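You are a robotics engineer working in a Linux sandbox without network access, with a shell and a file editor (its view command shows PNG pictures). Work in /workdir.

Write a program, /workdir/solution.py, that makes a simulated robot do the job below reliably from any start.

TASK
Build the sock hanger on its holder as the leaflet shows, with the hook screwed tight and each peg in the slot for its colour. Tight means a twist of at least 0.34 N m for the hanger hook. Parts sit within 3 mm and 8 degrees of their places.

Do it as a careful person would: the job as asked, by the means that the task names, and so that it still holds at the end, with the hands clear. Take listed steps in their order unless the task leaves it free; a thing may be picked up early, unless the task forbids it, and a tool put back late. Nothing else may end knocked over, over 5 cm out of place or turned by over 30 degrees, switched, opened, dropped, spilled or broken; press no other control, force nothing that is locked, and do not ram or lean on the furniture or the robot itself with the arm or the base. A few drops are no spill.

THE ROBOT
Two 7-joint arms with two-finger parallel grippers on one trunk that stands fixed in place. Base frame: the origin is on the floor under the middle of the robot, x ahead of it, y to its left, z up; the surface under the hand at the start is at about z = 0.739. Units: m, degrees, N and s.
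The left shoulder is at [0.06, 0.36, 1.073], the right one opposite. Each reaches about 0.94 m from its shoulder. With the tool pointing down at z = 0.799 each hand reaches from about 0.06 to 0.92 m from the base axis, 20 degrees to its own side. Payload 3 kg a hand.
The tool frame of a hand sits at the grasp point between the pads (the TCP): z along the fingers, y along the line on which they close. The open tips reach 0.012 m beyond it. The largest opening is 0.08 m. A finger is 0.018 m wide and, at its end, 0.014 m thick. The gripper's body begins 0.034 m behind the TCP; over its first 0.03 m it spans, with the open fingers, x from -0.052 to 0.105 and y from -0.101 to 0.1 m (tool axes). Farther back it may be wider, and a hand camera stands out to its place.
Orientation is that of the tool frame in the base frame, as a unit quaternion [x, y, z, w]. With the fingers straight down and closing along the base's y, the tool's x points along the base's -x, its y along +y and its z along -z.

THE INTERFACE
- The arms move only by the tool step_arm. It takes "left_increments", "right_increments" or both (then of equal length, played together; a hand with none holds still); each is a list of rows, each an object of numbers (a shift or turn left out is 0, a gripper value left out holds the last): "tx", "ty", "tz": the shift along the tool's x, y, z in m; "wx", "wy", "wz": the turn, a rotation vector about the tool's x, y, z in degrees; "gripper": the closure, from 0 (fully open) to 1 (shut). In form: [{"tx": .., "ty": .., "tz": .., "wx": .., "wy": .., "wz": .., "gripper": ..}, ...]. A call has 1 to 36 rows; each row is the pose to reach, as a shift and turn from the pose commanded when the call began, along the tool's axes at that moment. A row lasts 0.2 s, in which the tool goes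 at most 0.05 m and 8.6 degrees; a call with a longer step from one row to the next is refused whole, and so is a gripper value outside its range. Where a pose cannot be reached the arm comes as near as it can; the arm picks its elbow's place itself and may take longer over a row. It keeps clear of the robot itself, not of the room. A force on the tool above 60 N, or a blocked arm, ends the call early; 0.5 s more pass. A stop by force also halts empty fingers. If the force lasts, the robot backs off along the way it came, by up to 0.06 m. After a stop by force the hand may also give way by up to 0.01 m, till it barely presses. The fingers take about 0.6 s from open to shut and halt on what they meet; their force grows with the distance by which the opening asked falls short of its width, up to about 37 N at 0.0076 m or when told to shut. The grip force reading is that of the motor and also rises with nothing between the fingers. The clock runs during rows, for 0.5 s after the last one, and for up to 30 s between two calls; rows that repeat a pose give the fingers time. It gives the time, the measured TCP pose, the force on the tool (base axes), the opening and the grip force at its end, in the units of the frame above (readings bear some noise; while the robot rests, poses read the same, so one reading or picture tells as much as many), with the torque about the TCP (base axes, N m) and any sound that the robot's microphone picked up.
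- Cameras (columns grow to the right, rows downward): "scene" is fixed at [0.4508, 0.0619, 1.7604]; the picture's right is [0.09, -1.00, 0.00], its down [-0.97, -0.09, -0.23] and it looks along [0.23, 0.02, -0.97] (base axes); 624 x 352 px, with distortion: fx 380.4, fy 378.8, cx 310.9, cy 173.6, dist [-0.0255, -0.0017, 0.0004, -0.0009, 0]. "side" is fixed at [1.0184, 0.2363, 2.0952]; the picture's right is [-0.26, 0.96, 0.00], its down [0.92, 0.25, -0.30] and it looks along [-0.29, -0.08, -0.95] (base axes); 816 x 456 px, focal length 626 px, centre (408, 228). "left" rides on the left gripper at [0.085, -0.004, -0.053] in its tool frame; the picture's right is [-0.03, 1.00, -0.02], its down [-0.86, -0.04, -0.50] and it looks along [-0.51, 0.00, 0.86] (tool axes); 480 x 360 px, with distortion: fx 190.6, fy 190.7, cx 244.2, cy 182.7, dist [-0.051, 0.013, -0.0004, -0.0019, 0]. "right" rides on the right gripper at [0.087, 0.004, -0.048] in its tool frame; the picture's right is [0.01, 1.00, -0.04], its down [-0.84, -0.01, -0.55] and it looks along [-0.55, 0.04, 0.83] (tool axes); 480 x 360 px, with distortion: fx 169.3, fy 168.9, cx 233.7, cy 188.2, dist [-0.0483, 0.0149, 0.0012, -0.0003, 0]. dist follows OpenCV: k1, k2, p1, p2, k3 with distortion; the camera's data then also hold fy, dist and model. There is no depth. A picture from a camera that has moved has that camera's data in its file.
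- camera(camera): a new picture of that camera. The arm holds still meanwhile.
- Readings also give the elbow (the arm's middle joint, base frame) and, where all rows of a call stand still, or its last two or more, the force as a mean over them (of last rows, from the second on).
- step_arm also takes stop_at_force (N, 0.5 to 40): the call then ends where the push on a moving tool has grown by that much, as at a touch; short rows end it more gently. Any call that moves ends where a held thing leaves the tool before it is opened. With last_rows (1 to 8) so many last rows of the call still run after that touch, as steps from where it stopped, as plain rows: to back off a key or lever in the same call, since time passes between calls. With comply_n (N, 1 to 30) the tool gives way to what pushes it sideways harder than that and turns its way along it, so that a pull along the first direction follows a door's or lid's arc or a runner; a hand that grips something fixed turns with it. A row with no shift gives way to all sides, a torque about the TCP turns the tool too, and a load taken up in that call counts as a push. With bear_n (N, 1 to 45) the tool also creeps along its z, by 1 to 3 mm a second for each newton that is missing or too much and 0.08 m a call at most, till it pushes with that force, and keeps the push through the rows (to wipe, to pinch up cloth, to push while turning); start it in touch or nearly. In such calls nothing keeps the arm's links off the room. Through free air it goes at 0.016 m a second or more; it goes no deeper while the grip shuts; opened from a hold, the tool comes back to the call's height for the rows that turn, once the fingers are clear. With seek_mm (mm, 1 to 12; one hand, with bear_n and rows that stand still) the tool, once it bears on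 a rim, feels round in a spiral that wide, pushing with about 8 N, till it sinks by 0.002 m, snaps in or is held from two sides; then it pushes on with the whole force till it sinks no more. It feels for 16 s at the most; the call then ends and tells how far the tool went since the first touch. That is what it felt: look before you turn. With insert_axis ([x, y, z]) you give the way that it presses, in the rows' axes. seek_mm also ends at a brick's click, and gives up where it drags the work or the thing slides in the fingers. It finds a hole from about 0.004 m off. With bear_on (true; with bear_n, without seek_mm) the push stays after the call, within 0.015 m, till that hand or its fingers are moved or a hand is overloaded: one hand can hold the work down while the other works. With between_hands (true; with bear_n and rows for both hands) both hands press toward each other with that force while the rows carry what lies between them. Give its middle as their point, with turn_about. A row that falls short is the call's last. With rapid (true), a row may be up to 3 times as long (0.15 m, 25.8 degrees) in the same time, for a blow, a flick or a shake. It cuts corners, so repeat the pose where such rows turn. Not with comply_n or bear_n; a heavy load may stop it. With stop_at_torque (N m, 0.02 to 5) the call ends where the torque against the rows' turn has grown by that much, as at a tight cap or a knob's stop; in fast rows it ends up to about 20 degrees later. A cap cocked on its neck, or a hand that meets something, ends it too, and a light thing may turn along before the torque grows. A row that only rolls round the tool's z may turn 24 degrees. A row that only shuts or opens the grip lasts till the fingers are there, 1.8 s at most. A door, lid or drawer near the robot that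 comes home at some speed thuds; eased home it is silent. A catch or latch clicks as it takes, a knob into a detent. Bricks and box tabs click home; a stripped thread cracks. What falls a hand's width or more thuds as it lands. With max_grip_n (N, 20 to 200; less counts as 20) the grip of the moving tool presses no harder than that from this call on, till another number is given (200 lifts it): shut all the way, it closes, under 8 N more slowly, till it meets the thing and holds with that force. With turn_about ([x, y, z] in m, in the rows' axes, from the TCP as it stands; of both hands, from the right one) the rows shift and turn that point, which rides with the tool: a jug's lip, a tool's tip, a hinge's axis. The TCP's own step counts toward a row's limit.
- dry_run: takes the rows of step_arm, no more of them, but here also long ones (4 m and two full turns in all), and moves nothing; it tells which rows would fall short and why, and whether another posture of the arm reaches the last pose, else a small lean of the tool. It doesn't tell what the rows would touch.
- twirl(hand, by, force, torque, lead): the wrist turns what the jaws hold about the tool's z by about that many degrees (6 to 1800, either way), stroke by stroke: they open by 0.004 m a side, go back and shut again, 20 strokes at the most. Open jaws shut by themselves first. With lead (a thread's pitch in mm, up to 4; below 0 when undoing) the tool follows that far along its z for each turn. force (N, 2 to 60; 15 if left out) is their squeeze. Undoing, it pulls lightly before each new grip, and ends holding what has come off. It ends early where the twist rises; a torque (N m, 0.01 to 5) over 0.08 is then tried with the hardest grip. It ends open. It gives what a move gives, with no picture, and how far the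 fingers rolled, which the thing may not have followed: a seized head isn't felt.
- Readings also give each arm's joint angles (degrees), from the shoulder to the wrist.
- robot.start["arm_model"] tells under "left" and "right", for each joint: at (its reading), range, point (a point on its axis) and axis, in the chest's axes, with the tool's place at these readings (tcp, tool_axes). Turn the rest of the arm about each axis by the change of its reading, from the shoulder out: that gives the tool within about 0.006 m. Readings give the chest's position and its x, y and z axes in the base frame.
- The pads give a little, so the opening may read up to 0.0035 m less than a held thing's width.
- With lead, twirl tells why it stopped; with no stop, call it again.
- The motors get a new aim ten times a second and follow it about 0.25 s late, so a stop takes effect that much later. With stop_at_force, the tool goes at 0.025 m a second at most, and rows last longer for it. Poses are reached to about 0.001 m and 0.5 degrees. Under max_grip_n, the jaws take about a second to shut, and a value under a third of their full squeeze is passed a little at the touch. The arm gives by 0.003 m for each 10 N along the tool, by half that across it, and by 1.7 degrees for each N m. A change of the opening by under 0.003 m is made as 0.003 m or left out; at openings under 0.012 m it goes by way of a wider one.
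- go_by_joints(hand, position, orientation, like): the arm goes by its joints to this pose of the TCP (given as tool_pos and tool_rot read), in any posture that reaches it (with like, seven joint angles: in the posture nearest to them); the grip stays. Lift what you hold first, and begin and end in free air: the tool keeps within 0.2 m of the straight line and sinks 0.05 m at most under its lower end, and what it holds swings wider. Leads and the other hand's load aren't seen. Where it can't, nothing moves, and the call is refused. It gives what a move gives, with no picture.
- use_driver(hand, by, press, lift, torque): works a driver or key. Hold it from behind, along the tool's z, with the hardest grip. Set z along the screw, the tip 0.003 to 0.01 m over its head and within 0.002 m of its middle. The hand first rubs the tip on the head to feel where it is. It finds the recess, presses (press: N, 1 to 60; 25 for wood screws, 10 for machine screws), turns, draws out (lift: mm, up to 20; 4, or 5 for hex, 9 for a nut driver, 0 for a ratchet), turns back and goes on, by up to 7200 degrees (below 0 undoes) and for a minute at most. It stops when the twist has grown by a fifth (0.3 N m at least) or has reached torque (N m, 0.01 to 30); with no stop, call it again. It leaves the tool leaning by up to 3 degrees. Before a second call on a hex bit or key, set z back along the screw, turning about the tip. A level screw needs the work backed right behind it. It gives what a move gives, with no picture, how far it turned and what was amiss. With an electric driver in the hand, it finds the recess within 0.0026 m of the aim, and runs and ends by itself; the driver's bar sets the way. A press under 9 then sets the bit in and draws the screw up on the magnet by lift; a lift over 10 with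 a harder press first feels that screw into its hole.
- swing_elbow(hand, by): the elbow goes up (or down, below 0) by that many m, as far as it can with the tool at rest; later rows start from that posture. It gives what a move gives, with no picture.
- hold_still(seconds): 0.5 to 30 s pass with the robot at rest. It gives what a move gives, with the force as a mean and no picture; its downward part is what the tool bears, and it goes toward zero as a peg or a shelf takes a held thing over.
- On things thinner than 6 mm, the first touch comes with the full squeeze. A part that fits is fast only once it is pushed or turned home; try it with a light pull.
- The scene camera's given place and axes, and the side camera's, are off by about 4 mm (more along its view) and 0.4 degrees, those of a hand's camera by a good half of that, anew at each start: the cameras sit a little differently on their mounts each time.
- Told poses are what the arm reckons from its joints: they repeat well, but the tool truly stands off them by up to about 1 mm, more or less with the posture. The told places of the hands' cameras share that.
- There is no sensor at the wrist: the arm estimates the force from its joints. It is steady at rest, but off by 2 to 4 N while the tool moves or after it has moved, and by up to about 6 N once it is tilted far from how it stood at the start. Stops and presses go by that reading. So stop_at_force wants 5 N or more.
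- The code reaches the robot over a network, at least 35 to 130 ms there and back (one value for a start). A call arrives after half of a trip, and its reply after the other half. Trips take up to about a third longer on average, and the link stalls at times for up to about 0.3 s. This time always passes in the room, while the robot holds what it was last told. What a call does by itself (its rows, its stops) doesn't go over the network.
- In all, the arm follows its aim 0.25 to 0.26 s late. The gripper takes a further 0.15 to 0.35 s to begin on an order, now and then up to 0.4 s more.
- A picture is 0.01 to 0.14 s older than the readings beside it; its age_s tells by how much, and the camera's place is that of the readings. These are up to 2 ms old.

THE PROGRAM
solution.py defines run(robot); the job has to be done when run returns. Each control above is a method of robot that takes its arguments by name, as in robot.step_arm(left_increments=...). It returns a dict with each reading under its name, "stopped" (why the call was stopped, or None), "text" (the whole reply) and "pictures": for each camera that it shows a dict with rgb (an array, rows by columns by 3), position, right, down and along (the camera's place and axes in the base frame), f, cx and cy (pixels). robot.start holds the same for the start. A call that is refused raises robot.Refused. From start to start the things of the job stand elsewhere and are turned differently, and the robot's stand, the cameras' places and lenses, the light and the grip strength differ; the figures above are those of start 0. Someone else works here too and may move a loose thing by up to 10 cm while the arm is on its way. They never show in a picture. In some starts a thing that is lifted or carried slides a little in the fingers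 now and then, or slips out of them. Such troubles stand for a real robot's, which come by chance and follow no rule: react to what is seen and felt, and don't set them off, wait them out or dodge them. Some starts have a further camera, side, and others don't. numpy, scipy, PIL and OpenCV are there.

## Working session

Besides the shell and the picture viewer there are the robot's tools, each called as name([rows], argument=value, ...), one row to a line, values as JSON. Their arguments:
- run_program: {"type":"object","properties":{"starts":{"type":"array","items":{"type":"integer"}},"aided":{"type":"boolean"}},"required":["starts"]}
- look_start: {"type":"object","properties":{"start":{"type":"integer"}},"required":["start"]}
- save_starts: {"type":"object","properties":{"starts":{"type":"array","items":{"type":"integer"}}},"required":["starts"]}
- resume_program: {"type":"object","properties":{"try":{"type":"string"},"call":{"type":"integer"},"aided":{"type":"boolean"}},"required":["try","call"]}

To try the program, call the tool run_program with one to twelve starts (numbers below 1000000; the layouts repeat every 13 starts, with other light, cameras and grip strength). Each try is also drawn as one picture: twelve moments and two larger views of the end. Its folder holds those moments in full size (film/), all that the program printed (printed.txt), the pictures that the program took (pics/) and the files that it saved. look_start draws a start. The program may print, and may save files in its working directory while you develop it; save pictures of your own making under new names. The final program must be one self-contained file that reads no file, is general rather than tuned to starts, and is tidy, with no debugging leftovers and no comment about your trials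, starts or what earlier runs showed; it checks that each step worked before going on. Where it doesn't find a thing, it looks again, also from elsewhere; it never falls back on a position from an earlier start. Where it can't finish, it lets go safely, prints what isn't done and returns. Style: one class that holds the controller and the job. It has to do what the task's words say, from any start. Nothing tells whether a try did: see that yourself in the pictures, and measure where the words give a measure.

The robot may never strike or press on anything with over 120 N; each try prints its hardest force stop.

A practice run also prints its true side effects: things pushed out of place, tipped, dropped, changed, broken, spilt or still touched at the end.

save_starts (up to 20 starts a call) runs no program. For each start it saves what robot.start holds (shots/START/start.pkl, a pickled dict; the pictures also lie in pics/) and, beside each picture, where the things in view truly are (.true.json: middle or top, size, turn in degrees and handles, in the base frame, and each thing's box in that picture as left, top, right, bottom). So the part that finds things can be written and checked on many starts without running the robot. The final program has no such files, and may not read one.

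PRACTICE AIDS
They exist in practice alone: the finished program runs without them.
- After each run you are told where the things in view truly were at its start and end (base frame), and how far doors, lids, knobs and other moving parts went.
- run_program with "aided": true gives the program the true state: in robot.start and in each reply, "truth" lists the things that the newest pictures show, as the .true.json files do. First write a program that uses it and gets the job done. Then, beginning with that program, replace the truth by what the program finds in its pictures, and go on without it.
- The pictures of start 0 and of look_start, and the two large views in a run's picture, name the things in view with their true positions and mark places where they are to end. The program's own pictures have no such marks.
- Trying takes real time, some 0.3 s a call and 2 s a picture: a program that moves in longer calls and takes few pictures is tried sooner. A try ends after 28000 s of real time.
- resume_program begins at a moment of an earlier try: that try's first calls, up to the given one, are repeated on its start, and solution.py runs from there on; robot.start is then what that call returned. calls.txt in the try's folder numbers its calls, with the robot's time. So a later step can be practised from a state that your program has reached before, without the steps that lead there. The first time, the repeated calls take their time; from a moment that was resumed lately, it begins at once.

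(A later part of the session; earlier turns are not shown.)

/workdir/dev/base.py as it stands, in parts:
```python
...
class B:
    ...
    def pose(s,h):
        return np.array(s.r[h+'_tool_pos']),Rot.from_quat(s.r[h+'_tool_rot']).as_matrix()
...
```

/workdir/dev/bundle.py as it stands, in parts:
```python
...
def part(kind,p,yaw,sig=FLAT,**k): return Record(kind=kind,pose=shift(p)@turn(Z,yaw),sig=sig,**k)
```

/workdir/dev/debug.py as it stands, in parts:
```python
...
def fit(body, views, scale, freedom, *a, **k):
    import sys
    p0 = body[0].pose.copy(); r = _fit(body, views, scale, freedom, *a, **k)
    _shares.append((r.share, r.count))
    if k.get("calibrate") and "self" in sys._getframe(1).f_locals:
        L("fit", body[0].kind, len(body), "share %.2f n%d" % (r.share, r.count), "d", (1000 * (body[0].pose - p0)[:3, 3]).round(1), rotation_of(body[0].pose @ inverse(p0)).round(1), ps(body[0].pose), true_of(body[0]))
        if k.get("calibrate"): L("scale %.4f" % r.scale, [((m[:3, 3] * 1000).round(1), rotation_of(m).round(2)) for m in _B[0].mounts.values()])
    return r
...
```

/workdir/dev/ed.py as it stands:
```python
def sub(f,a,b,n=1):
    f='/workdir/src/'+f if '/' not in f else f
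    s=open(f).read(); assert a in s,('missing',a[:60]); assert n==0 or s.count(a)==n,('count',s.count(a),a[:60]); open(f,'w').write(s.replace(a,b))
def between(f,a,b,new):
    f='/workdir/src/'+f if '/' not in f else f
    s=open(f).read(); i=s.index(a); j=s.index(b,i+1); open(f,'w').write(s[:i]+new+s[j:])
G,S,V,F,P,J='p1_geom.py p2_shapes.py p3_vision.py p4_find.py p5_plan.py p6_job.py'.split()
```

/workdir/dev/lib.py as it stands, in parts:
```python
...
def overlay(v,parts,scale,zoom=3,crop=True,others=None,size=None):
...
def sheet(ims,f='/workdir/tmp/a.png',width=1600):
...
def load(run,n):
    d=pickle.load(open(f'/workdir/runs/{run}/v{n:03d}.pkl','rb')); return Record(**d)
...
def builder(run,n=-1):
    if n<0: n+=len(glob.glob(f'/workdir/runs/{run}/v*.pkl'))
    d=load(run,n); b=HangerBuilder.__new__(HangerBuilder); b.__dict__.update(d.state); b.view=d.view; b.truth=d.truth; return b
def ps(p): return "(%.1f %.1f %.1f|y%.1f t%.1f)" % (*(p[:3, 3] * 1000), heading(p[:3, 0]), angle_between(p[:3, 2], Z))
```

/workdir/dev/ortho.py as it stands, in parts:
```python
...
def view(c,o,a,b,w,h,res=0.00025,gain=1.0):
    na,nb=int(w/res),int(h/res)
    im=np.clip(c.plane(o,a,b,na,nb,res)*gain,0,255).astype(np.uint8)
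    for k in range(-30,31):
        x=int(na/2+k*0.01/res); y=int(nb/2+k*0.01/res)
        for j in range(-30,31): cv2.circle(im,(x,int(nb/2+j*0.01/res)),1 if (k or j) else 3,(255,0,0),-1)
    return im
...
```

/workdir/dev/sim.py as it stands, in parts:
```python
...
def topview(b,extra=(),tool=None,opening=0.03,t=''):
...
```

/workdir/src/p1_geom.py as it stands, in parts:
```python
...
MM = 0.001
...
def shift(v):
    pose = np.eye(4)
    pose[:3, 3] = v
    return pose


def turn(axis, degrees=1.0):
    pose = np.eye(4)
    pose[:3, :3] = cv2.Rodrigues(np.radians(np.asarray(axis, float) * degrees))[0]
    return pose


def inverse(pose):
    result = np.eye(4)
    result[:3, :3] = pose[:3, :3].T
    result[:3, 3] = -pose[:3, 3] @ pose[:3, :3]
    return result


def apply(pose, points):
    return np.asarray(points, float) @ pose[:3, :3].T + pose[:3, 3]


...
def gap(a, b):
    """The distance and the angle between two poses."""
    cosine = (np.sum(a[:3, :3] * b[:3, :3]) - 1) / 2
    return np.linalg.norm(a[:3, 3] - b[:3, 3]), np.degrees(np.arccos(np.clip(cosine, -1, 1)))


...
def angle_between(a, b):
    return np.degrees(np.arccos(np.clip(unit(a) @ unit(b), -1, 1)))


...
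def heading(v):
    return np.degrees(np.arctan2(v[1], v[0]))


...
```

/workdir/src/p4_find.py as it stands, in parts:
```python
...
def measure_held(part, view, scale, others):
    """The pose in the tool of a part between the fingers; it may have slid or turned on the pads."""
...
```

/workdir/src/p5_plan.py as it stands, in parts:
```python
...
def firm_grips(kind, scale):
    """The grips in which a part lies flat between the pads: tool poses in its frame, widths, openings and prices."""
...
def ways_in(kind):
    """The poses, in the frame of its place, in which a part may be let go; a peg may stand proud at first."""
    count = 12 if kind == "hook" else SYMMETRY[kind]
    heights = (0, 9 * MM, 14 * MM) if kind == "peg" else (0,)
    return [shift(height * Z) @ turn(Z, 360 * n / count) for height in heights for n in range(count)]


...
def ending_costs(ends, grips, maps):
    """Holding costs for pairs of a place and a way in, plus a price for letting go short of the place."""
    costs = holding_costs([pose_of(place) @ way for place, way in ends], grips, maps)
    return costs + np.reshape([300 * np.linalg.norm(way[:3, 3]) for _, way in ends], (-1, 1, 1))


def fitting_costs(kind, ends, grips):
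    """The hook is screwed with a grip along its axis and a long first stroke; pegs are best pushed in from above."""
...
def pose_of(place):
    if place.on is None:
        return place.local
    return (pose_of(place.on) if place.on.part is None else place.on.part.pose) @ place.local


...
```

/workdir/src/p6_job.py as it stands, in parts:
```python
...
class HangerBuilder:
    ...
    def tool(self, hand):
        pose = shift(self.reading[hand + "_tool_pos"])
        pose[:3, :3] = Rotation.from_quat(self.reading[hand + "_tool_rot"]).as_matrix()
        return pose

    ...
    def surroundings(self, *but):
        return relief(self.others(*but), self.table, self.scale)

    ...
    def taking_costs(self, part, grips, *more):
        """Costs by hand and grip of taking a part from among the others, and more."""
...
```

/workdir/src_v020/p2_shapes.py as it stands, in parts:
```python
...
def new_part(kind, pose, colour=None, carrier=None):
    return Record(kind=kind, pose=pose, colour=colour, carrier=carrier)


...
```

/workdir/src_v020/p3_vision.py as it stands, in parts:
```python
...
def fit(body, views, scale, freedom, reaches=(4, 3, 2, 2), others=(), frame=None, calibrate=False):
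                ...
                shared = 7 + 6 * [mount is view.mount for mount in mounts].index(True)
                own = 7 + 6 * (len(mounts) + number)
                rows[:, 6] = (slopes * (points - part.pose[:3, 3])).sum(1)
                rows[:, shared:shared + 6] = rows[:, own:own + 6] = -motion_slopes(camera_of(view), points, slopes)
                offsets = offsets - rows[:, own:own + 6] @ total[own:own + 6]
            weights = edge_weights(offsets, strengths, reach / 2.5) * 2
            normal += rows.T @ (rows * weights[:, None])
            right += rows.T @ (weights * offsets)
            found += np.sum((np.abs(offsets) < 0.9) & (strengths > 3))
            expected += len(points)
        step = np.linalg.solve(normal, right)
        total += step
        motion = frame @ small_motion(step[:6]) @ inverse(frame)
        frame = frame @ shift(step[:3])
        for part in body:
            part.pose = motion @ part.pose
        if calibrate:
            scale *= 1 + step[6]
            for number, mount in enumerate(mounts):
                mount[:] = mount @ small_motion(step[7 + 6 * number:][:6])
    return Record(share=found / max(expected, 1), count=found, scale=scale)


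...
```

```bash
cd /workdir; dev/ln 023_start22 88 300 200 | grep -v "=height\|height_in\|follow\|g80\|saf': 12\|PIC\|look_at" | head -90; grep -n "^def find_tumbled" -A50 src/p4_find.py;  grep -n "^def best_match" -A26 src/p4_find.py; grep -n "^def look_alikes" -A16 src/p*.py
```

```text
=read_leaflet [yellow,blue,red] 
lay_out [yellow,blue,red]
=lay_out [[hub],[4],[hook],[4],[4],[4]] 
do_step [hub]
 =next_move move[35.1 right arm/white(751.9 -178.4 730.3|y65.3 t0.0) grip(41.0 -0.0 22.6|y39.7 t180.0) end(770.0 -520.0 730.3|y-150.0 t0.0) final=station] cpu5.7
 travel right (769.0 -141.1 812.9|y105.0 t180.0) 0.08
 refit arm 0.95 n231 /10 d [ 0. -0.4 -0. ] [-0. 0. -0.] (752.0 -178.7 730.3|y65.3 t0.0) TRUE d[0. 0.7 0.7] y65.0 t0
 #38 r 1r g76 [ 769.3 -141. 812.8] F [-0.2, -0.9, -1.6] Tz 0.11 w75.9/0 t91 
 #39 r 1r [ 769.7 -141.3 793.4] F [-1.1, -0.6, -1.5] Tz 0.16 w75.9/0 t92 
 #40 r 9r {'saf': 9} [ 769.1 -141. 752.3] F [-0.8, 0.3, -0.9] Tz 0.22 w75.9/0 t94 
 #41 r 1r g0 [ 766.5 -142.3 752.3] F [-10.3, -3.5, 2.6] Tz -0.64 w24.1/50 t96 
 #42 r 3r [ 763.9 -141.3 772.7] F [-12.6, -2.4, -6.2] Tz -0.81 w23.1/50 t97 
 travel right (734.5 -540.5 782.9|y-110.3 t180.0)
 #43 r 20r [ 752.8 -477.4 859. ] F [-1.5, 1.3, -1.1] Tz 0.09 w19.8/50 t101 
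 =travel False 
 =deliver False 
 #44 r 1r g0 [ 752.8 -477.9 858.9] F [-1.2, 1.7, -3.2] Tz 0.11 w19.8/50 t102 
 put_aside move[35.1 right arm/white(793.5 -471.8 836.6|y-171.3 t0.5) grip(41.0 -0.0 22.6|y39.7 t180.0) end(770.0 -520.0 730.3|y-150.0 t0.0) final=station]
 travel right (684.5 49.5 782.9|y-110.3 t180.0)
 #45 r 17r [683. 49.2 782.6] F [0.1, 0.3, -0.5] Tz 0.11 w19.8/50 t106 
 =aim (684.5 49.5 752.9|y-110.3 t180.0) 
 #46 r 6r {'saf': 7} [683.4 48.3 756.2] F [-0.1, -0.2, -1.6] Tz 0.19 w19.8/50 t108 
 #47 r 5r {'saf': 7.0} [683.4 48.9 753.1] F [-0.4, -0.3, 1.5] Tz 0.14 w19.8/50 t109 STOP r5 force
 =press True 
 =insert True 
 =deliver True 
 =put_aside True 
 #48 r 1r g76 [683. 48.4 752.9] F [-0.6, 1.2, -0.5] Tz 0.04 w75.6/0 t111 
 #49 r 4r [683.5 48.6 798.1] F [-1.6, 0.1, -2.0] Tz 0.11 w75.6/0 t112 
 search arm/white(718.9 69.7 730.8|y-149.6 t0.4)
 travel left (696.7 130.8 940.1|y110.0 t180.0) 0.08
 #50 r 20r [ 562.4 -585.5 1036.9] F [-1.2, 1.0, -2.9] Tz 0.03 w75.6/0 t117 
 #51 r 2r [ 549.2 -659.6 1060.3] F [0.1, 0.8, -2.8] Tz 0.17 w75.6/0 t118 
 travel left (696.7 8.6 940.1|y-110.0 t180.0) 0.08
 travel left (716.3 123.3 824.9|y70.0 t180.0) 0.08
 travel left (723.0 128.0 824.9|y180.0 t180.0) 0.08
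 travel left (718.0 133.0 824.9|y-90.0 t180.0) 0.08
 take_note arm/white(699.2 85.9 730.4|y-110.9 t0.0) view19
 =search True cpu7.2
 =next_move move[43.2 right arm/white(858.2 -46.0 730.3|y-88.9 t0.0) grip(61.5 0.0 25.5|y58.9 t150.0) end(770.0 -520.0 730.3|y-150.0 t0.0) final=station] cpu2.3
 travel right (859.4 -107.5 815.8|y-30.0 t150.0) 0.08
 #66 l 16r [ 550.6 659.7 1059.8] F [-0.6, -0.7, -0.1] Tz 0.11 w79.9/0 t160 
 refit arm 0.91 n114 /10 d [ 0.6 -0.1 -0. ] [ 0. 0. -0.1] (858.8 -46.1 730.3|y-89.0 t0.0) TRUE d[0.2 0.1 0.7] y-89.0 t0
 #70 r 1r g76 [ 859. -107.9 813.4] F [-1.3, -0.8, -1.1] Tz 0.41 w75.6/0 t169 
 #71 r 1r [ 860. -108.1 794.4] F [-0.4, 0.1, -2.0] Tz 0.09 w75.6/0 t170 
 #72 r 8r {'saf': 9} [ 859.4 -107.6 755.3] F [2.2, -0.2, -1.4] Tz 0.17 w75.6/0 t172 
 #73 r 1r g0 [ 859.8 -108.4 754.5] F [-0.3, -0.2, -2.0] Tz 0.22 w0.0/38 t173 
 #74 r 1r g76 [ 859.8 -108.3 754.6] F [-0.4, -0.1, -2.0] Tz 0.23 w76.6/0 t175 
 #75 r 4r [ 859.4 -108. 798.8] F [0.3, -0.9, -1.6] Tz 0.27 w76.6/0 t176 
 =pick False 
 =next_move move[43.3 right arm/white(858.8 -46.1 730.3|y-89.0 t0.0) grip(41.0 -0.0 29.6|y59.0 t146.8) end(770.0 -520.0 730.3|y-150.0 t0.0) final=station] cpu2.4
 travel right (859.5 -87.0 819.9|y-30.0 t146.8) 0.08
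 refit arm 0.64 n93 /10 d [-0. 8. -0.] [ -0. -0. 177.8] (858.8 -38.1 730.3|y88.8 t0.0) TRUE d[-15.8 5.1 0.7] y-91.0 t0
 =confirm False 
 travel right (798.2 -32.8 840.0|y175.0 t170.0) 0.08
 travel right (815.8 -81.1 840.0|y-135.0 t170.0) 0.08
 refit arm 0.56 n253 /10 d [-0.5 -7.7 0. ] [ -0. 0. 180.] (858.2 -45.8 730.3|y-91.2 t0.0) TRUE d[-15.2 12.8 0.7] y-91.0 t0
 =confirm False 
 search arm/white(858.2 -45.8 730.3|y-91.2 t0.0)
 travel right (739.2 22.9 888.7|y150.0 t170.0) 0.08
 travel right (788.9 -128.4 910.1|y-130.0 t180.0) 0.08
 travel right (803.1 -105.6 829.9|y30.0 t170.0) 0.08
 travel right (807.8 -82.0 855.1|y180.0 t170.0) 0.08
 travel right (803.1 -58.4 829.9|y-30.0 t170.0) 0.08
 take_note arm/white(843.0 -33.0 730.2|y-91.3 t0.0) view28
 =search True cpu6.8
 =pick None cpu7.9
 =next_move move[38.9 right arm/white(843.0 -33.0 730.2|y-91.3 t0.0) grip(61.5 -0.0 24.5|y-43.7 t165.0) end(770.0 -520.0 730.3|y-150.0 t0.0) final=station] cpu2.6
 travel right (841.6 -94.5 814.7|y-135.0 t165.0) 0.08
 refit arm 0.88 n199 /10 d [ 0.3 -0.1 -0. ] [-0. -0. -0.] (843.3 -33.1 730.2|y-91.3 t0.0) TRUE d[-0.3 0.1 0.8] y-91.0 t0
 #104 r 1r g76 [841.5 -94.4 814.7] F [0.0, -2.5, 0.0] Tz 0.19 w75.9/0 t241 
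 #105 r 2r [841.5 -94.3 794.4] F [-0.8, 0.9, 0.0] Tz 0.11 w75.9/0 t242 
 #106 r 8r {'saf': 9} [842.3 -94.4 754.3] F [-1.7, -0.5, -0.7] Tz 0.2 w75.9/0 t244 
 #107 r 1r g0 [842.2 -94.4 754.1] F [-1.1, -0.4, -2.3] Tz 0.24 w19.5/50 t246 
 #108 r 3r [841.7 -94.9 779.8] F [0.0, 0.6, -4.1] Tz 0.16 w19.5/50 t247 
 travel right (716.8 -550.7 784.8|y166.3 t165.0)
 #109 r 18r [ 717.2 -550.9 785.3] F [-1.0, -0.2, -0.5] Tz 0.18 w19.5/50 t251 
 =aim (716.8 -550.7 754.8|y166.3 t165.0) 
 #110 r 6r {'saf': 7} [ 717.7 -550.5 759.1] F [-0.8, 0.8, 0.3] Tz 0.16 w19.5/50 t252 
285:def find_tumbled(part, views, place, table, scale, known):
286-    """The pose of a part that lies near a place in whatever way and on whatever thing, or None."""
287-    def best_of(poses):
288-        return best_match([new_part(part.kind, pose) for pose in poses], views, matches, table, scale, known, tumbled=True)
289-
290-    matches = [evidence(view, part.colour, table, scale, known) for view in views]
291-    middle, (axis, yaws) = scale * model(part.kind).middle, (X, (0, 180)) if part.kind == "arm" else (Z, (0,))
292-    best = best_of(tumbled_guesses(part.kind, views, matches, place, table, scale))
293-    best = best_of(best.pose @ shift(middle) @ turn(axis, roll) @ turn(Z, yaw) @ shift(-middle)
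294-                   for roll, yaw in product(range(0, 360, 30), yaws))
295-    best = best_of(look_alikes(best))
296-    if best.share < 0.6 or best.cover < 0.35:
297-        return None
298-    return levelled(best.pose) if is_upright(best) else best.pose
299-
300-
301-def holder_guesses(views):
302-    starts = [start for lift in (-0.008, 0, 0.008) for start in search_upright(
303-        [new_part("holder", np.eye(4))], views, TABLE_HEIGHT + lift, 1.0, 2)]
304-    return [pose for _, pose in sorted(starts, key=lambda start: -start[0])[:3]]
305-
306-
307-def fit_holder(poses, views):
308-    """The holder fitted from the best of some guessed poses, with the kit's scale and the cameras' mounts."""
309-    results = []
310-    for pose in poses:
311-        holder = new_part("holder", pose)
312-        mounts = {hand: np.eye(4) for hand in HANDS}
313-        copies = [Record(**{**vars(view), "mount": mounts[view.hand]}) for view in views]
314-        result = fit([holder], copies, 1.0, (10, 10, 10, 0, 0, 5), (7, 6, 5, 4, 3, 3, 2, 2, 2), calibrate=True)
315-        results.append(Record(holder=holder, mounts=mounts, **vars(result)))
316-    return max(results, key=lambda result: result.share)
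317-
318-
319-def rack_places(rack_pose, scale):
320-    return [rack_pose @ shift(scale * MM * np.array([i * SIZE.rack_pitch, j * SIZE.rack_row, SIZE.rack_top]))
321-            for i, j in product((-1, 0, 1), (-0.5, 0.5))]
322-
323-
324-def rack_matches(body, views, table, scale):
325-    """The poses in which the pictures show a rack with its pegs, the best first."""
326-    def moved(pose):
327-        return [new_part(part.kind, pose @ inverse(body[0].pose) @ part.pose) for part in body]
328-
329-    matches = []
330-    for _, pose in search_upright(moved(np.eye(4)), views, table, scale, 5):
331-        chosen = best_views(views, apply(pose, 0.06 * Z), [], scale)
332-        for trial in (moved(pose @ shift(n * scale * MM * SIZE.rack_pitch * X)) for n in (-1, 0, 1)):
333-            matches.append((fit(trial, chosen, scale, (5, 5, 0, 0, 0, 4), (6, 4, 3, 2, 2)).share, trial[0].pose))
334-    return [pose for share, pose in sorted(matches, key=lambda match: -match[0]) if share > 0.55]
335-
181:def best_match(candidates, views, matches, table, scale, known, tumbled=False):
182-    """Fits each of the guessed parts to the pictures, and gives the one that explains them best."""
183-    for part in candidates:
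184-        lean = 8 if tumbled or part.kind == "hook" else 0
185-        fit([part], views, scale, (10, 10, 5 if tumbled else 0.3, lean, lean, 10), (5, 4, 3), known)
186-        result = fit([part], views, scale, (3, 3, 1, lean, lean, 5), (3, 2, 2), known)
187-        score, area = silhouette_score(part, views, matches, scale)
188-        part.share = result.share * (result.count > 30 and lowest_of(part, scale) > table - 5 * MM)
189-        part.cover = score / area
190-        part.merit = max(score, 0) * part.share ** 2 * (1.2 if is_upright(part) else 1)
191-    return max(candidates, key=lambda part: part.merit)
192-
193-
194-def identify(kinds, views, matches, place, table, scale, known):
195-    """The part that best explains the patch at a place, or None."""
196-    best = best_match([new_part(kind, pose) for kind in kinds for view, match in zip(views[:2], matches)
197-                       for pose in guesses(kind, view, match, place, table, scale, 6)], views, matches, table, scale, known)
198-    best = best_match([new_part(best.kind, pose) for pose in look_alikes(best)], views, matches, table, scale, known)
199-    if best.share < 0.55 or best.cover < 0.3:
200-        return None
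201-    if is_upright(best):
202-        best.pose = levelled(shift((table - best.pose[2, 3]) * Z) @ best.pose)
203-    return best
204-
205-
206-def find_loose(kinds, colour, views, table, scale, known):
207-    """Looks for loose parts of one colour, at most one for each entry of kinds."""
src/p4_find.py:175:def look_alikes(part):
src/p4_find.py-176-    """Poses that a fit can mistake for one another: an arm slid along itself or turned end for end."""
src/p4_find.py-177-    slides = product((0, 180), (0, -7, 7, -14, 14)) if part.kind == "arm" else [(0, 0)]
src/p4_find.py-178-    return [part.pose @ turn(Z, yaw) @ shift(x * MM * X) for yaw, x in slides]
src/p4_find.py-179-
src/p4_find.py-180-
src/p4_find.py-181-def best_match(candidates, views, matches, table, scale, known, tumbled=False):
src/p4_find.py-182-    """Fits each of the guessed parts to the pictures, and gives the one that explains them best."""
src/p4_find.py-183-    for part in candidates:
src/p4_find.py-184-        lean = 8 if tumbled or part.kind == "hook" else 0
src/p4_find.py-185-        fit([part], views, scale, (10, 10, 5 if tumbled else 0.3, lean, lean, 10), (5, 4, 3), known)
src/p4_find.py-186-        result = fit([part], views, scale, (3, 3, 1, lean, lean, 5), (3, 2, 2), known)
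src/p4_find.py-187-        score, area = silhouette_score(part, views, matches, scale)
src/p4_find.py-188-        part.share = result.share * (result.count > 30 and lowest_of(part, scale) > table - 5 * MM)
src/p4_find.py-189-        part.cover = score / area
src/p4_find.py-190-        part.merit = max(score, 0) * part.share ** 2 * (1.2 if is_upright(part) else 1)
src/p4_find.py-191-    return max(candidates, key=lambda part: part.merit)
```

```bash
cd /workdir; grep -n "#4[234] " runs/023_start22/log.txt | cut -c1-260; cd dev; cat > h5.py <<'E'
from lib import *
from sim import topview
b=builder('023_start12',56)
s=[x for x in b.seats if x.name=='yellow peg of arm 3'][0]
p=min((p for p in b.parts if p.kind=='peg'),key=lambda p:gap(p.pose,pose_of(s))[0]); s.part=p; p.carrier=s.on.part
grips=firm_grips('peg',b.scale)
for s in b.seats[6:]:
    if s.part is None:
        ends=[(s,w) for w in ways_in('peg')]; c=ending_costs(ends,grips,b.surroundings())+fitting_costs('peg',ends,grips)
        print(s.name,ps(pose_of(s)),c.min(2).round(1).T.tolist())
for p in b.parts:
    if p.kind=='peg' and p.carrier.kind=='rack': print(p.colour,ps(p.pose),b.taking_costs(p,grips).min(1))
    elif p.kind!='peg': print(p.kind,ps(p.pose))
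sheet([cv2.resize(topview(b),None,fx=3,fy=3)])
E
rm -f ../tmp/a.png; python h5.py
```

```text
112:      #42  r 3r   [ 763.9 -141.3  772.7] F [-12.6, -2.4, -6.2] Tz -0.81 w23.1/50 q [19 57 -3 74  4 49 91] t97  
116:          #43  r 20r   [ 752.8 -477.4  859. ] F [-1.5, 1.3, -1.1] Tz 0.09 w19.8/50 q [-23  42  16  89 -14  49 -49] t101  
119:    #44  r 1r g0  [ 752.8 -477.9  858.9] F [-1.2, 1.7, -3.2] Tz 0.11 w19.8/50 q [-23  42  16  89 -14  49 -49] t102  
yellow peg of arm 1 (803.7 34.7 829.9|y48.3 t0.0) [[2.7, 2.7, 5.4, 5.4, 6.2, 6.2], [inf, inf, inf, inf, inf, inf]]
blue peg of arm 1 (826.1 59.8 829.9|y48.3 t0.0) [[2.0, 2.0, 4.7, 4.7, 5.6, 5.6], [inf, inf, inf, inf, inf, inf]]
blue peg of arm 2 (688.6 51.1 829.9|y142.1 t0.0) [[0.0, 0.0, 2.7, 2.7, 4.2, 4.2], [0.3, 0.3, 2.7, 2.7, 4.2, 4.2]]
blue peg of arm 3 (701.8 -80.6 829.9|y-129.5 t0.0) [[1.2, 1.2, 3.4, 3.4, 4.9, 4.9], [0.0, 0.0, 2.7, 2.7, 4.2, 4.2]]
blue peg of arm 4 (834.9 -69.2 829.9|y-39.2 t0.0) [[inf, inf, inf, inf, inf, inf], [4.8, 4.8, 6.0, 6.0, 5.5, 5.5]]
red peg of arm 1 (848.4 84.9 829.9|y48.3 t0.0) [[1.8, 1.8, 4.5, 4.5, 5.5, 5.5], [inf, inf, 11.8, 11.8, 11.9, 11.9]]
red peg of arm 2 (662.1 71.7 829.9|y142.1 t0.0) [[0.0, 0.0, 2.7, 2.7, 4.2, 4.2], [0.0, 0.0, 2.7, 2.7, 4.2, 4.2]]
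red peg of arm 3 (680.4 -106.6 829.9|y-129.5 t0.0) [[0.7, 0.7, 3.4, 3.4, 4.9, 4.9], [0.0, 0.0, 2.7, 2.7, 4.2, 4.2]]
red peg of arm 4 (860.9 -90.5 829.9|y-39.2 t0.0) [[inf, inf, inf, inf, inf, inf], [2.7, 2.7, 4.7, 4.7, 6.2, 6.2]]
holder (762.1 -8.3 735.7|y48.0 t0.0)
rack (702.7 -311.4 735.7|y93.2 t0.0)
red (729.0 -355.4 817.3|y93.2 t0.0) [inf  0.]
blue (681.5 -358.1 817.3|y93.2 t0.0) [inf  0.]
blue (726.4 -310.1 817.3|y93.2 t0.0) [inf  0.]
red (723.9 -264.7 817.3|y93.2 t0.0) [inf  0.]
blue (676.4 -267.4 817.3|y93.2 t0.0) [3.6498 0.    ]
rack (832.9 -269.9 735.7|y94.1 t0.0)
blue (859.9 -313.6 817.3|y94.1 t0.0) [   inf 1.3333]
red (856.6 -268.2 817.3|y94.1 t0.0) [   inf 1.3667]
red (809.2 -271.6 817.3|y94.1 t0.0) [inf  0.]
yellow (853.4 -222.9 817.3|y94.1 t0.0) [   inf 1.3333]
leaflet (1022.4 -64.5 735.7|y-4.1 t30.0)
hub (762.8 -9.6 788.7|y46.8 t0.0)
hook (762.9 -9.5 829.9|y83.8 t0.0)
arm (827.2 -63.0 806.5|y-39.2 t0.0)
arm (696.4 45.0 806.5|y142.1 t0.0)
arm (708.1 -73.0 806.5|y-129.5 t0.0)
arm (819.5 52.4 806.5|y48.3 t0.0)
```

View /workdir/tmp/a.png

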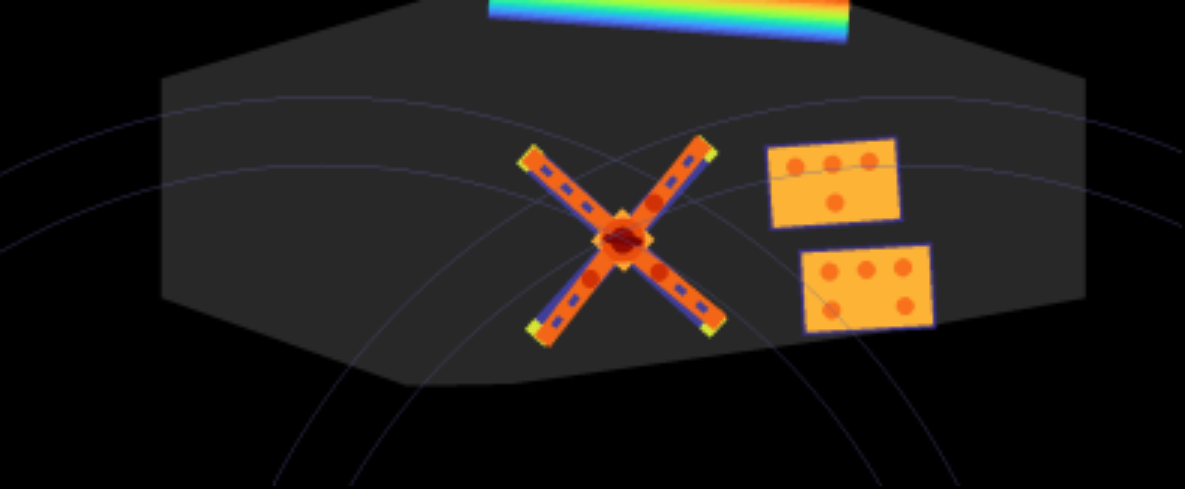

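```bash
cd /workdir; cp -r src src_v023; cat > tmp/e.py <<'E'
exec(open('/workdir/dev/ed.py').read())
between(F,'def measure_held','def find_leaflet','''def measure_held(part, view, scale, others):
    """The pose in the tool of a part between the fingers; it may have slid or tipped on the pads, a peg also spun."""
    best, is_peg = (0.45, part.pose), part.kind == "peg"
    guesses = [view.tool @ shift(MM * (x * X + z * Z)) @ turn(Y, pitch) @ inverse(view.tool) @ part.pose
               for x, z, pitch in sorted(product((0, -6, 6), (0, -4, 5), (0, -10, 10, -20, 20)), key=np.linalg.norm)]
    guesses[1:1] = [part.pose @ turn(Z, spin) for spin in (20, -20) if is_peg]
    for trial in (new_part(part.kind, guess) for guess in guesses):
        result = fit([trial], [view], scale, (1.5, 0.5, 1.5, 0.05, 1 if is_peg else 3, 0.1), (6, 4, 3, 2, 2), others, view.tool)
        if result.share > best[0] + 0.05:
            best = result.share, trial.pose
        if best[0] > (0.62 if is_peg else 0.7):
            break
    return inverse(view.tool) @ best[1]


''')
E
python tmp/e.py; cd dev; cat > h3.py <<'E'
from lib import *
cases=pickle.load(open('/workdir/tmp/heldpegs.pkl','rb'))
E=[];out=[]
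for c in cases:
    x=c['true']
    if np.linalg.norm(x['centre']-apply(c['part'].pose,c['c0']))>.02: continue
    p=c['view'].tool@measure_held(c['part'],c['view'],c['scale'],c['others'])
    d=1000*(x['centre']-apply(p,c['c0'])); dy=(x['yaw']-heading(p[:3,0])+90)%180-90; t=angle_between(p[:3,2],Z)
    E.append((np.linalg.norm(d[:2]),abs(dy),abs(t-x['tilt'])))
    if E[-1][0]>1.8 or abs(dy)>6 or E[-1][2]>2: out.append('%s/%d d%.1f y%.0f t%.1f/%d'%(c['run'],c['n'],E[-1][0],dy,t,x['tilt']))
E=np.array(E); print('mean',E.mean(0),'p95',np.percentile(E,95,0)); print('  '+'\n  '.join(out))
E
python h3.py
```

```text
mean [0.8462 1.1453 0.3851] p95 [1.5531 3.0674 0.774 ]
  020_start3/71 d2.0 y0 t0.1/0
  020_start8/88 d0.4 y-13 t0.2/4
  023_start17/72 d1.9 y0 t0.9/0
  023_start18/58 d2.2 y0 t0.6/0
  023_start18/78 d8.2 y3 t0.2/0
  023_start24/67 d1.3 y-42 t0.7/0
```

```bash
cd /workdir/dev; cat > h6.py <<'E'
from lib import *
cases=pickle.load(open('/workdir/tmp/heldpegs.pkl','rb'))
ims=[]
for c in cases:
    if '%s/%d'%(c['run'],c['n']) not in sys.argv[1:]: continue
    v=c['view']
    p=v.tool@measure_held(c['part'],v,c['scale'],c['others'])
    t=new_part('peg',c['part'].pose); r=fit([t],[v],c['scale'],(1.5,.5,1.5,.05,1,.1),(6,4,3,2,2),c['others'],v.tool)
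    t2=new_part('peg',c['part'].pose); r2=fit([t2],[v],c['scale'],(1.5,.5,1.5,.05,1,.1),(3,3,2,2),c['others'],v.tool)
    print(c['run'],c['n'],r.share,(inverse(v.tool)@t.pose-inverse(v.tool)@c['part'].pose)[:3,3]*1000,r2.share,(inverse(v.tool)@t2.pose-inverse(v.tool)@c['part'].pose)[:3,3]*1000)
    for q in (c['part'].pose,p): ims.append(overlay(v,[new_part('peg',q)],c['scale'],5))
sheet(ims)
E
rm -f ../tmp/a.png; python h6.py 023_start18/78 023_start24/67 020_start8/88
```

```text
020_start8 88 0.8275862068965517 [-1.4807  0.9264  0.8743] 0.6551724137931034 [-0.6955  0.6756  0.4873]
023_start18 78 0.5571428571428572 [0.2971 0.0804 0.3864] 0.5285714285714286 [-0.1615  0.0869  0.5535]
023_start24 67 0.5352112676056338 [ 0.3675 -0.1143  0.6572] 0.5 [ 0.3314 -0.25    0.6881]
```

View /workdir/tmp/a.png

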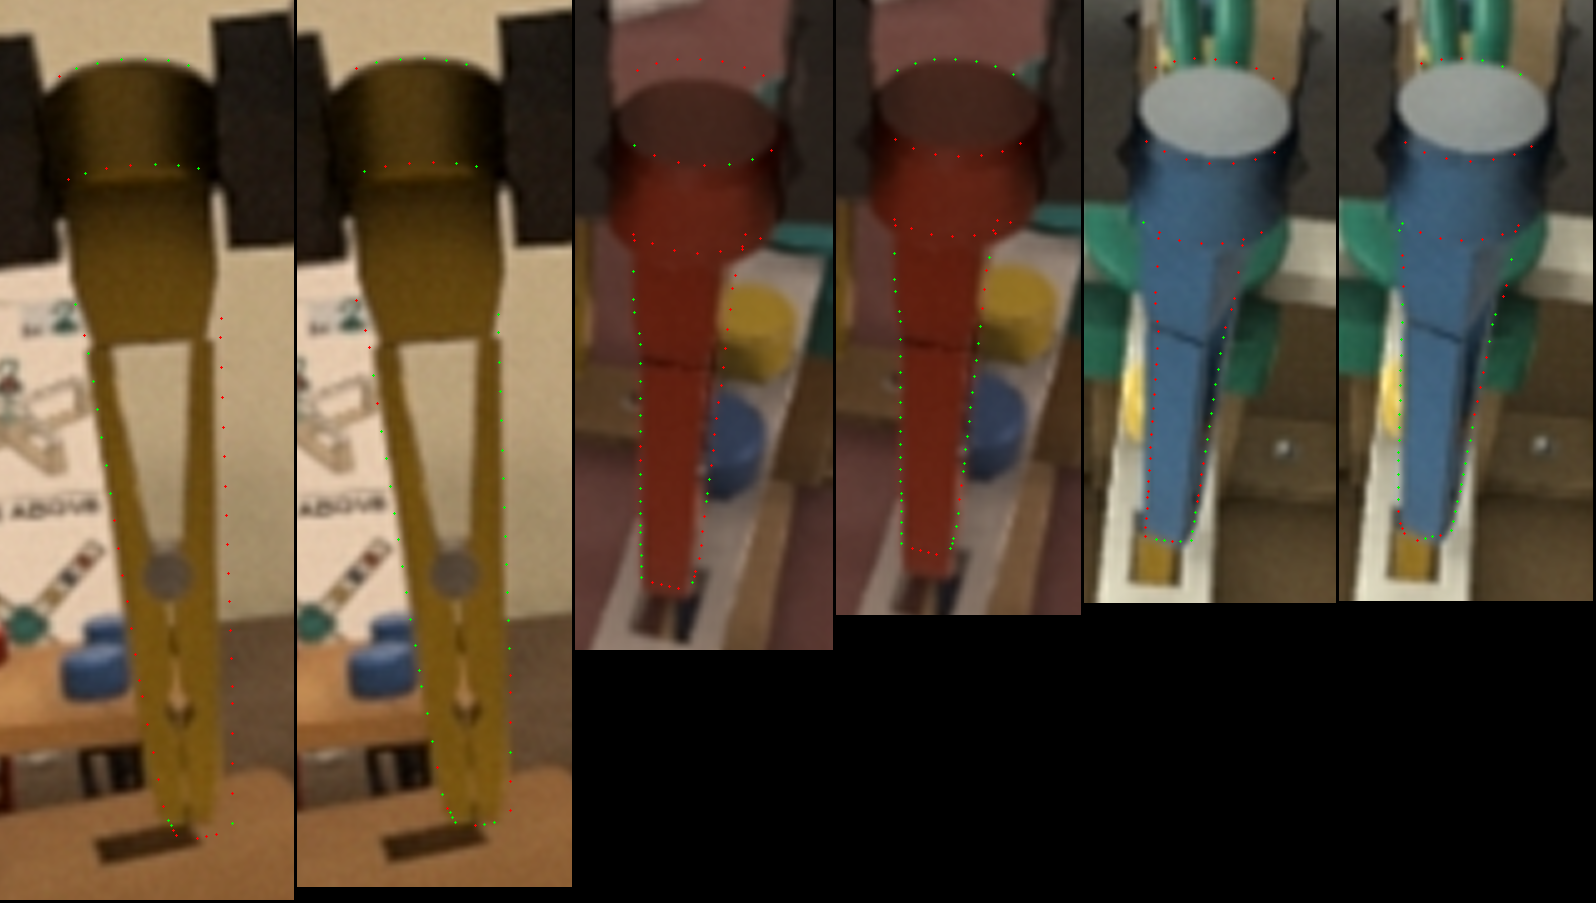

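```bash
cd /workdir; python - <<'E'
import glob,re,numpy as np
n=0
for f in sorted(glob.glob('runs/0[12]*/log.txt')):
    first=False
    for i,l in enumerate(open(f)):
        s=l.strip()
        if s.startswith('pick '): first=True
        m=re.match(r'held (\w+) ([\d.]+) n\d+ /\d+ d \[(.*?)\] \[(.*?)\]',s)
        if m:
            n+=first
            d=np.array(m[3].split(),float); r=np.array(m[4].split(),float)
            if first and (np.linalg.norm(d)>3.2 or np.linalg.norm(r)>3.5): print(f[5:-8],i+1,s[:150])
            first=False
print(n)
E
```

```text
015_start13 770 held peg 0.83 n59 /2 d [-0.3 -2.7  3.1] [ 1.4 -0.4 -0. ] (767.3 34.8 922.7|y134.7 t1.5) TRUE d[ 0.5  2.4 -2.5] y135.0 t0
019_start15 406 held hook 0.80 n51 /1 d [-0.1 -0.4 -3.5] [-4.7  1.   0.2] (774.3 535.4 768.1|y-0.5 t89.6)
019_start19 389 held hook 0.72 n34 /5 d [0.3 0.8 6. ] [ 0.9 -0.5  0. ] (660.0 320.4 749.8|y60.1 t1.2)
020_start10 636 held arm 0.63 n32 /45 d [3.2 3.  2.1] [-0.2  0.3 -0. ] (674.7 -84.9 839.2|y-139.4 t0.4) TRUE d[ 8.4  6.9 -2.6] y40.0 t14
023_start12 430 held arm 0.95 n156 /1 d [-0.4 -0.8 -2.8] [-2.9  2.7  0. ] (704.8 -74.1 824.2|y-132.5 t4.0) TRUE d[-0.3  0.5 -0.9] y-132.0 t4
023_start16 1167 held peg 0.77 n54 /1 d [-0.5 -0.2 -0.8] [ 0.7 -0.5  3.9] (787.1 136.9 905.0|y48.0 t0.9) TRUE d[-1.5 -1.3 -0.4] y48.0 t0
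023_start18 859 held peg 0.74 n49 /8 d [-1.3 -0.  -5.9] [ 0.5 -0.7 -0.1] (803.5 64.5 908.2|y-135.5 t0.8) TRUE d[2.2 0.2 5.5] y-135.0 t0
023_start18 1203 held peg 0.71 n51 /1 d [ 0.4  0.3 -0.7] [0.5 1.1 4.7] (663.9 92.7 912.2|y-44.5 t1.0) TRUE d[-0.4  0.  -1.5] y-46.0 t0
023_start23 360 held arm 0.85 n112 /14 d [ 1.6 -1.7 -5.2] [-5.4 -4.9 -0. ] (789.5 -96.1 830.9|y-48.1 t7.1) TRUE d[-0.6  1.  -1.2] y-48.0 t7
023_start23 1270 held peg 0.80 n56 /11 d [-1.2  0.8  1. ] [4.6 5.7 2.6] (670.6 35.8 920.5|y-46.4 t7.4) TRUE d[ 4.5 -3.3 -2.8] y-49.0 t0
023_start24 1021 held peg 0.73 n51 /11 d [ 1.7 -1.7  0.8] [-6.  -3.1  2.4] (792.1 -141.8 909.8|y134.5 t6.7) TRUE d[-3.   4.8 -1.5] y110.0 t0
315
```

```bash
cd /workdir; grep -n "^def evidence" -A32 src/p*.py | cut -d- -f3-; grep -n "^def silhouette_score" -A14 src/p*.py | cut -d- -f3-; grep -n "^def outline" -A70 src/p3_vision.py | cut -d- -f2-; grep -n '"peg"' -B1 -A9 src/p2_shapes.py | cut -d- -f2- | head -60
```

```text
src/p4_find.py:109:def evidence(view, colour, table, scale, known):
    """Per pixel: 1 where the colour shows, -1 where it doesn't, 0 where known things cover it."""
    match = 2 * colour_map(view, colour, table) - 1
    for part in known:
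        if project(view, apply(part.pose, scale * model(part.kind).corners))[1].any():
            mask, corner = silhouette(part.kind, part.pose, view, scale)
            covered = cv2.dilate(crop(mask, -corner, match.shape[::-1]), np.ones((3, 3))) > 0
            may_show = part.kind in ("holder", "rack") or part.colour not in (colour, None)
            match[covered] = match[covered].clip(-0.1, 1 if may_show else 0)
    for box in grown(finger_boxes(view.opening), 3 * MM) if view.tool is not None else ():
        pixels = project(view, apply(view.tool, list(product(*box.T))))[0]
        cv2.fillConvexPoly(match, cv2.convexHull(np.int32(pixels)), 0)
    return match


def patches(view, match, table, smallest, largest):
    """The patches of a colour on the table whose areas (mm^2) are in range: (promise, place)."""
    _, labels, stats, centres = cv2.connectedComponentsWithStats(np.uint8(match > 0.2))
    places = on_level(view, centres, table + 0.015)
    local = apply(inverse(camera_of(view)), places)
    areas = stats[:, 4] * (local[:, 2] / MM / view.focal[0]) ** 2 * unit(local)[:, 2]
    inside = (places[:, :2] > AREA[0]).all(1) & (places[:, :2] < AREA[1]).all(1)
    whole = (stats[:, :2] > 0).all(1) & (stats[:, :2] + stats[:, 2:4] < match.shape[::-1]).all(1)
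    promises = whole + np.bincount(labels.ravel(), match.ravel()) / stats[:, 4] * areas / (areas + 2 * smallest)
    return [(promises[n], places[n]) for n in range(1, len(areas)) if inside[n] and smallest < areas[n] < largest]


def silhouette_score(part, views, matches, scale):
    """The evidence under the part's outline, and the outline's area."""
    score = area = 0
    for view, match in zip(views, matches):
        mask, corner = silhouette(part.kind, part.pose, view, scale)
        under = crop(match, corner, mask.shape[::-1]) * mask
src/p4_find.py:136:def silhouette_score(part, views, matches, scale):
    """The evidence under the part's outline, and the outline's area."""
    score = area = 0
    for view, match in zip(views, matches):
        mask, corner = silhouette(part.kind, part.pose, view, scale)
        under = crop(match, corner, mask.shape[::-1]) * mask
        score, area = score + under.sum(), area + np.abs(under).sum()
    return score, max(area, 1)


def guesses(kind, view, match, place, table, scale, count):
    """The resting poses near a place whose outlines cover the evidence best."""
    margin = int(0.05 * view.focal[0] / np.linalg.norm(camera_of(view)[:3, 3] - place))
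    found = []
    for rest, yaw in product(rests(kind), range(0, 360, 6 if kind == "arm" else 12)):
84:def outline(part, view, scale, others=()):
    """The part's edges that a view should show: points, tangents and their sample numbers."""
    shape = model(part.kind)
    eye = apply(inverse(part.pose), camera_of(view)[:3, 3]) / scale
    toward = eye - shape.points
    span = np.linalg.norm(toward, axis=1)
    sideways = unit(np.cross(shape.tangents, toward))
    across = np.cross(sideways, shape.tangents)
    facing = np.c_[(shape.normals_a * across).sum(1), (shape.normals_b * across).sum(1)]
    outward = shape.normals_a + shape.normals_b
    is_round, is_crease = ~outward.any(1), (facing > 0).all(1)
    sideways[(sideways * outward).sum(1) < 0] *= -1
    points = shape.points + shape.radii[:, None] * np.where(is_crease[:, None], unit(outward), sideways)
    face_pixels = (facing * shape.widths).min(1) * view.focal[0] / span
    keep = np.where(is_crease, (face_pixels > 3.0) & (shape.radii < 1.5 * MM), is_round | (facing > 0).any(1))
    keep &= np.abs((shape.tangents * toward).sum(1)) < 0.97 * span
    numbers = np.flatnonzero(keep)
    points = apply(part.pose, scale * points[numbers])
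    seen = in_sight(view, points, [part] + [p for p in others if p is not part], scale)
    return points[seen], shape.tangents[numbers[seen]] @ part.pose[:3, :3].T, numbers[seen]


def find_edges(view, points, tangents, reach):
    """Searches across each model edge for the picture's edge.

    Gives the offsets in pixels, the edges' strengths and how a point's offset changes as it moves.
    """
    pixels = project(view, points)[0]
    slopes = np.stack([project(view, points + 1e-4 * axis)[0] - pixels for axis in (X, Y, Z)], -1) / 1e-4
    along = unit(np.einsum("nij,nj->ni", slopes, tangents))
    across = along[:, ::-1] * (1, -1)
    steps = np.arange(-reach - 1.5, reach + 1.6, 0.5)
    line = pixels[:, None] + steps[:, None] * across[:, None]
    image, blur = view.rgb.astype(np.float32), max(1.0, reach / 3)
    profile = np.mean([sample(image, line + side * along[:, None]) for side in (-1.5, -0.5, 0.5, 1.5)], 0)
    change = np.linalg.norm(ndimage.gaussian_filter1d(profile, blur, axis=1, order=1, mode="nearest"), axis=-1)
    change = (change * 24 / np.sqrt(profile.mean((1, 2)) + 44)[:, None])[:, 2:-2]
    before, here, after = change[:, :-2], change[:, 1:-1], change[:, 2:]
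    steps = steps[3:-3]
    merit = here * ((here >= before) & (here > after)) * np.exp(-(steps / reach) ** 2)
    best = np.arange(len(points)), merit.argmax(1)
    bend = np.minimum(before[best] - 2 * here[best] + after[best], -1e-6)
    offsets = steps[best[1]] + (0.25 * (before[best] - after[best]) / bend).clip(-0.5, 0.5)
    return offsets, here[best] * (merit[best] > 0), np.einsum("ni,nij->nj", across, slopes)


def edge_weights(offsets, strengths, tolerance):
    return ((strengths - 2) / 8).clip(0, 1) / (1 + (offsets / tolerance) ** 2) ** 2


def fit(body, views, scale, freedom, reaches=(4, 3, 2, 2), others=(), frame=None, calibrate=False):
    """Moves parts, as one rigid body, so that their edges match the pictures.

    freedom holds the expected errors along (mm) and about (degrees) the axes of frame. With
    calibrate, the scale and the camera's mount are fitted too. Gives the share of the edges
    that were found in place, their number, and the scale.
    """
    frame = shift(middle_of(body[0], scale)) if frame is None else frame
    mounts = list({id(view.mount): view.mount for view in views}.values())
    sigmas = [MM * np.array(freedom[:3]), np.radians(freedom[3:]), [0.03]]
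    sigmas += [[3 * MM] * 3 + [0.005] * 3] * len(mounts) + [[0.25 * MM] * 3 + [0.0005] * 3] * len(views)
    stiffness = 1 / np.maximum(np.concatenate(sigmas if calibrate else sigmas[:2]), 1e-7) ** 2
    total = np.zeros(len(stiffness))
    for number, mount in enumerate(mounts if calibrate else ()):
        total[7 + 6 * number:][:6] = np.r_[mount[:3, 3], np.radians(rotation_of(mount))]
    found = expected = 0
    for reach in reaches:
        normal, right, found, expected = np.diag(stiffness), -stiffness * total, 0, 0
        for (number, view), part in product(enumerate(views), body):
            points, tangents, _ = outline(part, view, scale, [*body, *others])
            if len(points) < 4:
        "holder": holder_model, "hub": hub_model, "arm": arm_model, "rack": rack_model,
151:        "peg": peg_model, "hook": hook_model, "leaflet": leaflet_model}[kind](SIZE)
    edges, boxes = np.reshape(edges, (-1, 15)), MM * np.reshape(boxes, (-1, 2, 3))
    cylinders, beads = MM * np.reshape(cylinders, (-1, 3)), MM * np.reshape(beads, (-1, 4))
    circle = np.array([turn(Z, angle)[:3, 0] for angle in range(0, 360, 20)])
    ball = unit([p for p in product((-1, 0, 1), repeat=3) if any(p)])
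    pieces = [np.array(list(product(*box.T))) for box in boxes]
    pieces += [np.vstack([radius * circle + z * Z for z in ends]) for radius, *ends in cylinders]
    pieces += [np.vstack([bead[:3] + bead[3] * ball for bead in beads[i:i + 3]])
               for i in range(0, len(beads) - 1, 2)]
    corners = np.vstack(pieces)
-
    shape, poses = model(kind), []
173:    for azimuth in {"hub": (0,), "arm": (90, 270, 0, 180), "hook": range(0, 360, 30), "peg": (0, 90)}[kind]:
        plane = np.array([turn(Z, azimuth)[:3, 0], Z])
        profile = (shape.corners - shape.middle) @ plane.T
        hull = cv2.convexHull(np.float32(profile / MM).round(2))[:, 0] * MM
        for a, b in zip(hull, np.roll(hull, -1, 0)):
            along = unit(b - a)
            foot = a - (a @ along) * along
            up = -unit(foot) @ plane
            stable = a @ along < -2 * MM and b @ along > 2 * MM and foot[0] > -0.1 * MM
            if stable and all(angle_between(up, pose[2, :3]) > 5 for pose in poses):
```

```bash
cd /workdir; cat > tmp/e.py <<'E'
exec(open('/workdir/dev/ed.py').read())
sub(V,'''    found = expected = 0
    for reach in reaches:
        normal, right, found, expected = np.diag(stiffness), -stiffness * total, 0, 0
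''','''    for reach in reaches:
        normal, right, found, expected = np.diag(stiffness), -stiffness * total, np.zeros(7), np.full(7, 1e-9)
''')
sub(V,'''            found += np.sum((np.abs(offsets) < 0.9) & (strengths > 3))
            expected += len(points)
''','''            worths = np.c_[np.ones(len(points)), rows[:, :6] ** 2]
            found += ((np.abs(offsets) < 0.9) & (strengths > 3)) @ worths
            expected += worths.sum(0)
''')
sub(V,'''    return Record(share=found / max(expected, 1), count=found, scale=scale)''','''    return Record(share=found[0] / expected[0], support=found[1:] / expected[1:], count=found[0], scale=scale)''')
sub(V,'''    calibrate, the scale and the camera's mount are fitted too. Gives the share of the edges
    that were found in place, their number, and the scale.''','''    calibrate, the scale and the camera's mount are fitted too. Gives the share of the edges that were
    found in place, that share among those that pin down each of the six motions, their number, and the scale.''')
E
python tmp/e.py; cd dev; cat > h7.py <<'E'
from lib import *
cases=pickle.load(open('/workdir/tmp/heldpegs.pkl','rb'))
R=[]
for k,c in enumerate(cases):
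    x=c['true']; v=c['view']
    if k%2!=int(sys.argv[1]) or np.linalg.norm(x['centre']-apply(c['part'].pose,c['c0']))>.02: continue
    rs=[]
    for dx,dz,pitch in sorted(product((0,-4,4),(0,4),(0,-6,6,-12,12)),key=np.linalg.norm):
        t=new_part('peg',v.tool@shift(MM*(dx*X+dz*Z))@turn(Y,pitch)@inverse(v.tool)@c['part'].pose)
        r=fit([t],[v],c['scale'],(1.5,.5,1.5,.05,1.5,.1),(6,4,3,2,2),c['others'],v.tool)
        rs.append((dx,dz,pitch,r.share,*r.support,1000*np.linalg.norm((x['centre']-apply(t.pose,c['c0']))[:2]),angle_between(t.pose[:3,2],Z)))
    R.append((c['run'],c['n'],np.array(rs)))
pickle.dump(R,open('/workdir/tmp/h7_%s.pkl'%sys.argv[1],'wb'))
E
time (OMP_NUM_THREADS=1 python h7.py 0 & OMP_NUM_THREADS=1 python h7.py 1; wait); cat > h8.py <<'E'
from lib import *
R=sum((pickle.load(open('/workdir/tmp/h7_%d.pkl'%i,'rb')) for i in (0,1)),[])
for name,f in dict(share=lambda a:a[:,3],xyzp=lambda a:a[:,[4,5,6,8]].mean(1),sp=lambda a:a[:,[3,8]].mean(1),sxp=lambda a:a[:,[3,4,8]].mean(1),all=lambda a:a[:,4:10].mean(1)).items():
    gaps=[];nom=[];wr=[]
    for run,n,a in R:
        m=f(a); bad=(a[:,-2]>3)|(a[:,-1]>3.5); nom.append(m[0]); wr.append(m[bad].max()); gaps.append(m[0]-m[bad].max())
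    print(name,'nominal',np.percentile(nom,[0,2,10,50]),'best wrong',np.percentile(wr,[50,90,98,100]),'gap',np.sort(gaps)[:8])
E
python h8.py
```

```text
share nominal [0.5211 0.6549 0.7786 0.8592] best wrong [0.7899 0.8705 0.9065 0.9733] gap [-0.3099 -0.1321 -0.1319 -0.0977 -0.0818 -0.0768 -0.0706 -0.0616]
xyzp nominal [0.5401 0.6449 0.7355 0.812 ] best wrong [0.747  0.8205 0.9007 0.9568] gap [-0.2839 -0.2507 -0.1357 -0.1191 -0.1015 -0.1013 -0.0882 -0.0832]
sp nominal [0.5379 0.7034 0.7916 0.9071] best wrong [0.8173 0.8802 0.9352 0.9814] gap [-0.3971 -0.1302 -0.1176 -0.0701 -0.0684 -0.0549 -0.0509 -0.0509]
sxp nominal [0.5918 0.6705 0.7515 0.8341] best wrong [0.7544 0.8241 0.9055 0.9606] gap [-0.3581 -0.2043 -0.1061 -0.1026 -0.075  -0.0705 -0.0695 -0.0676]
all nominal [0.5756 0.6646 0.7598 0.8424] best wrong [0.7544 0.8358 0.8805 0.9697] gap [-0.2073 -0.1066 -0.0909 -0.0618 -0.0615 -0.0574 -0.0568 -0.0531]
real	0m26.813s
user	0m51.327s
sys	0m0.203s
```

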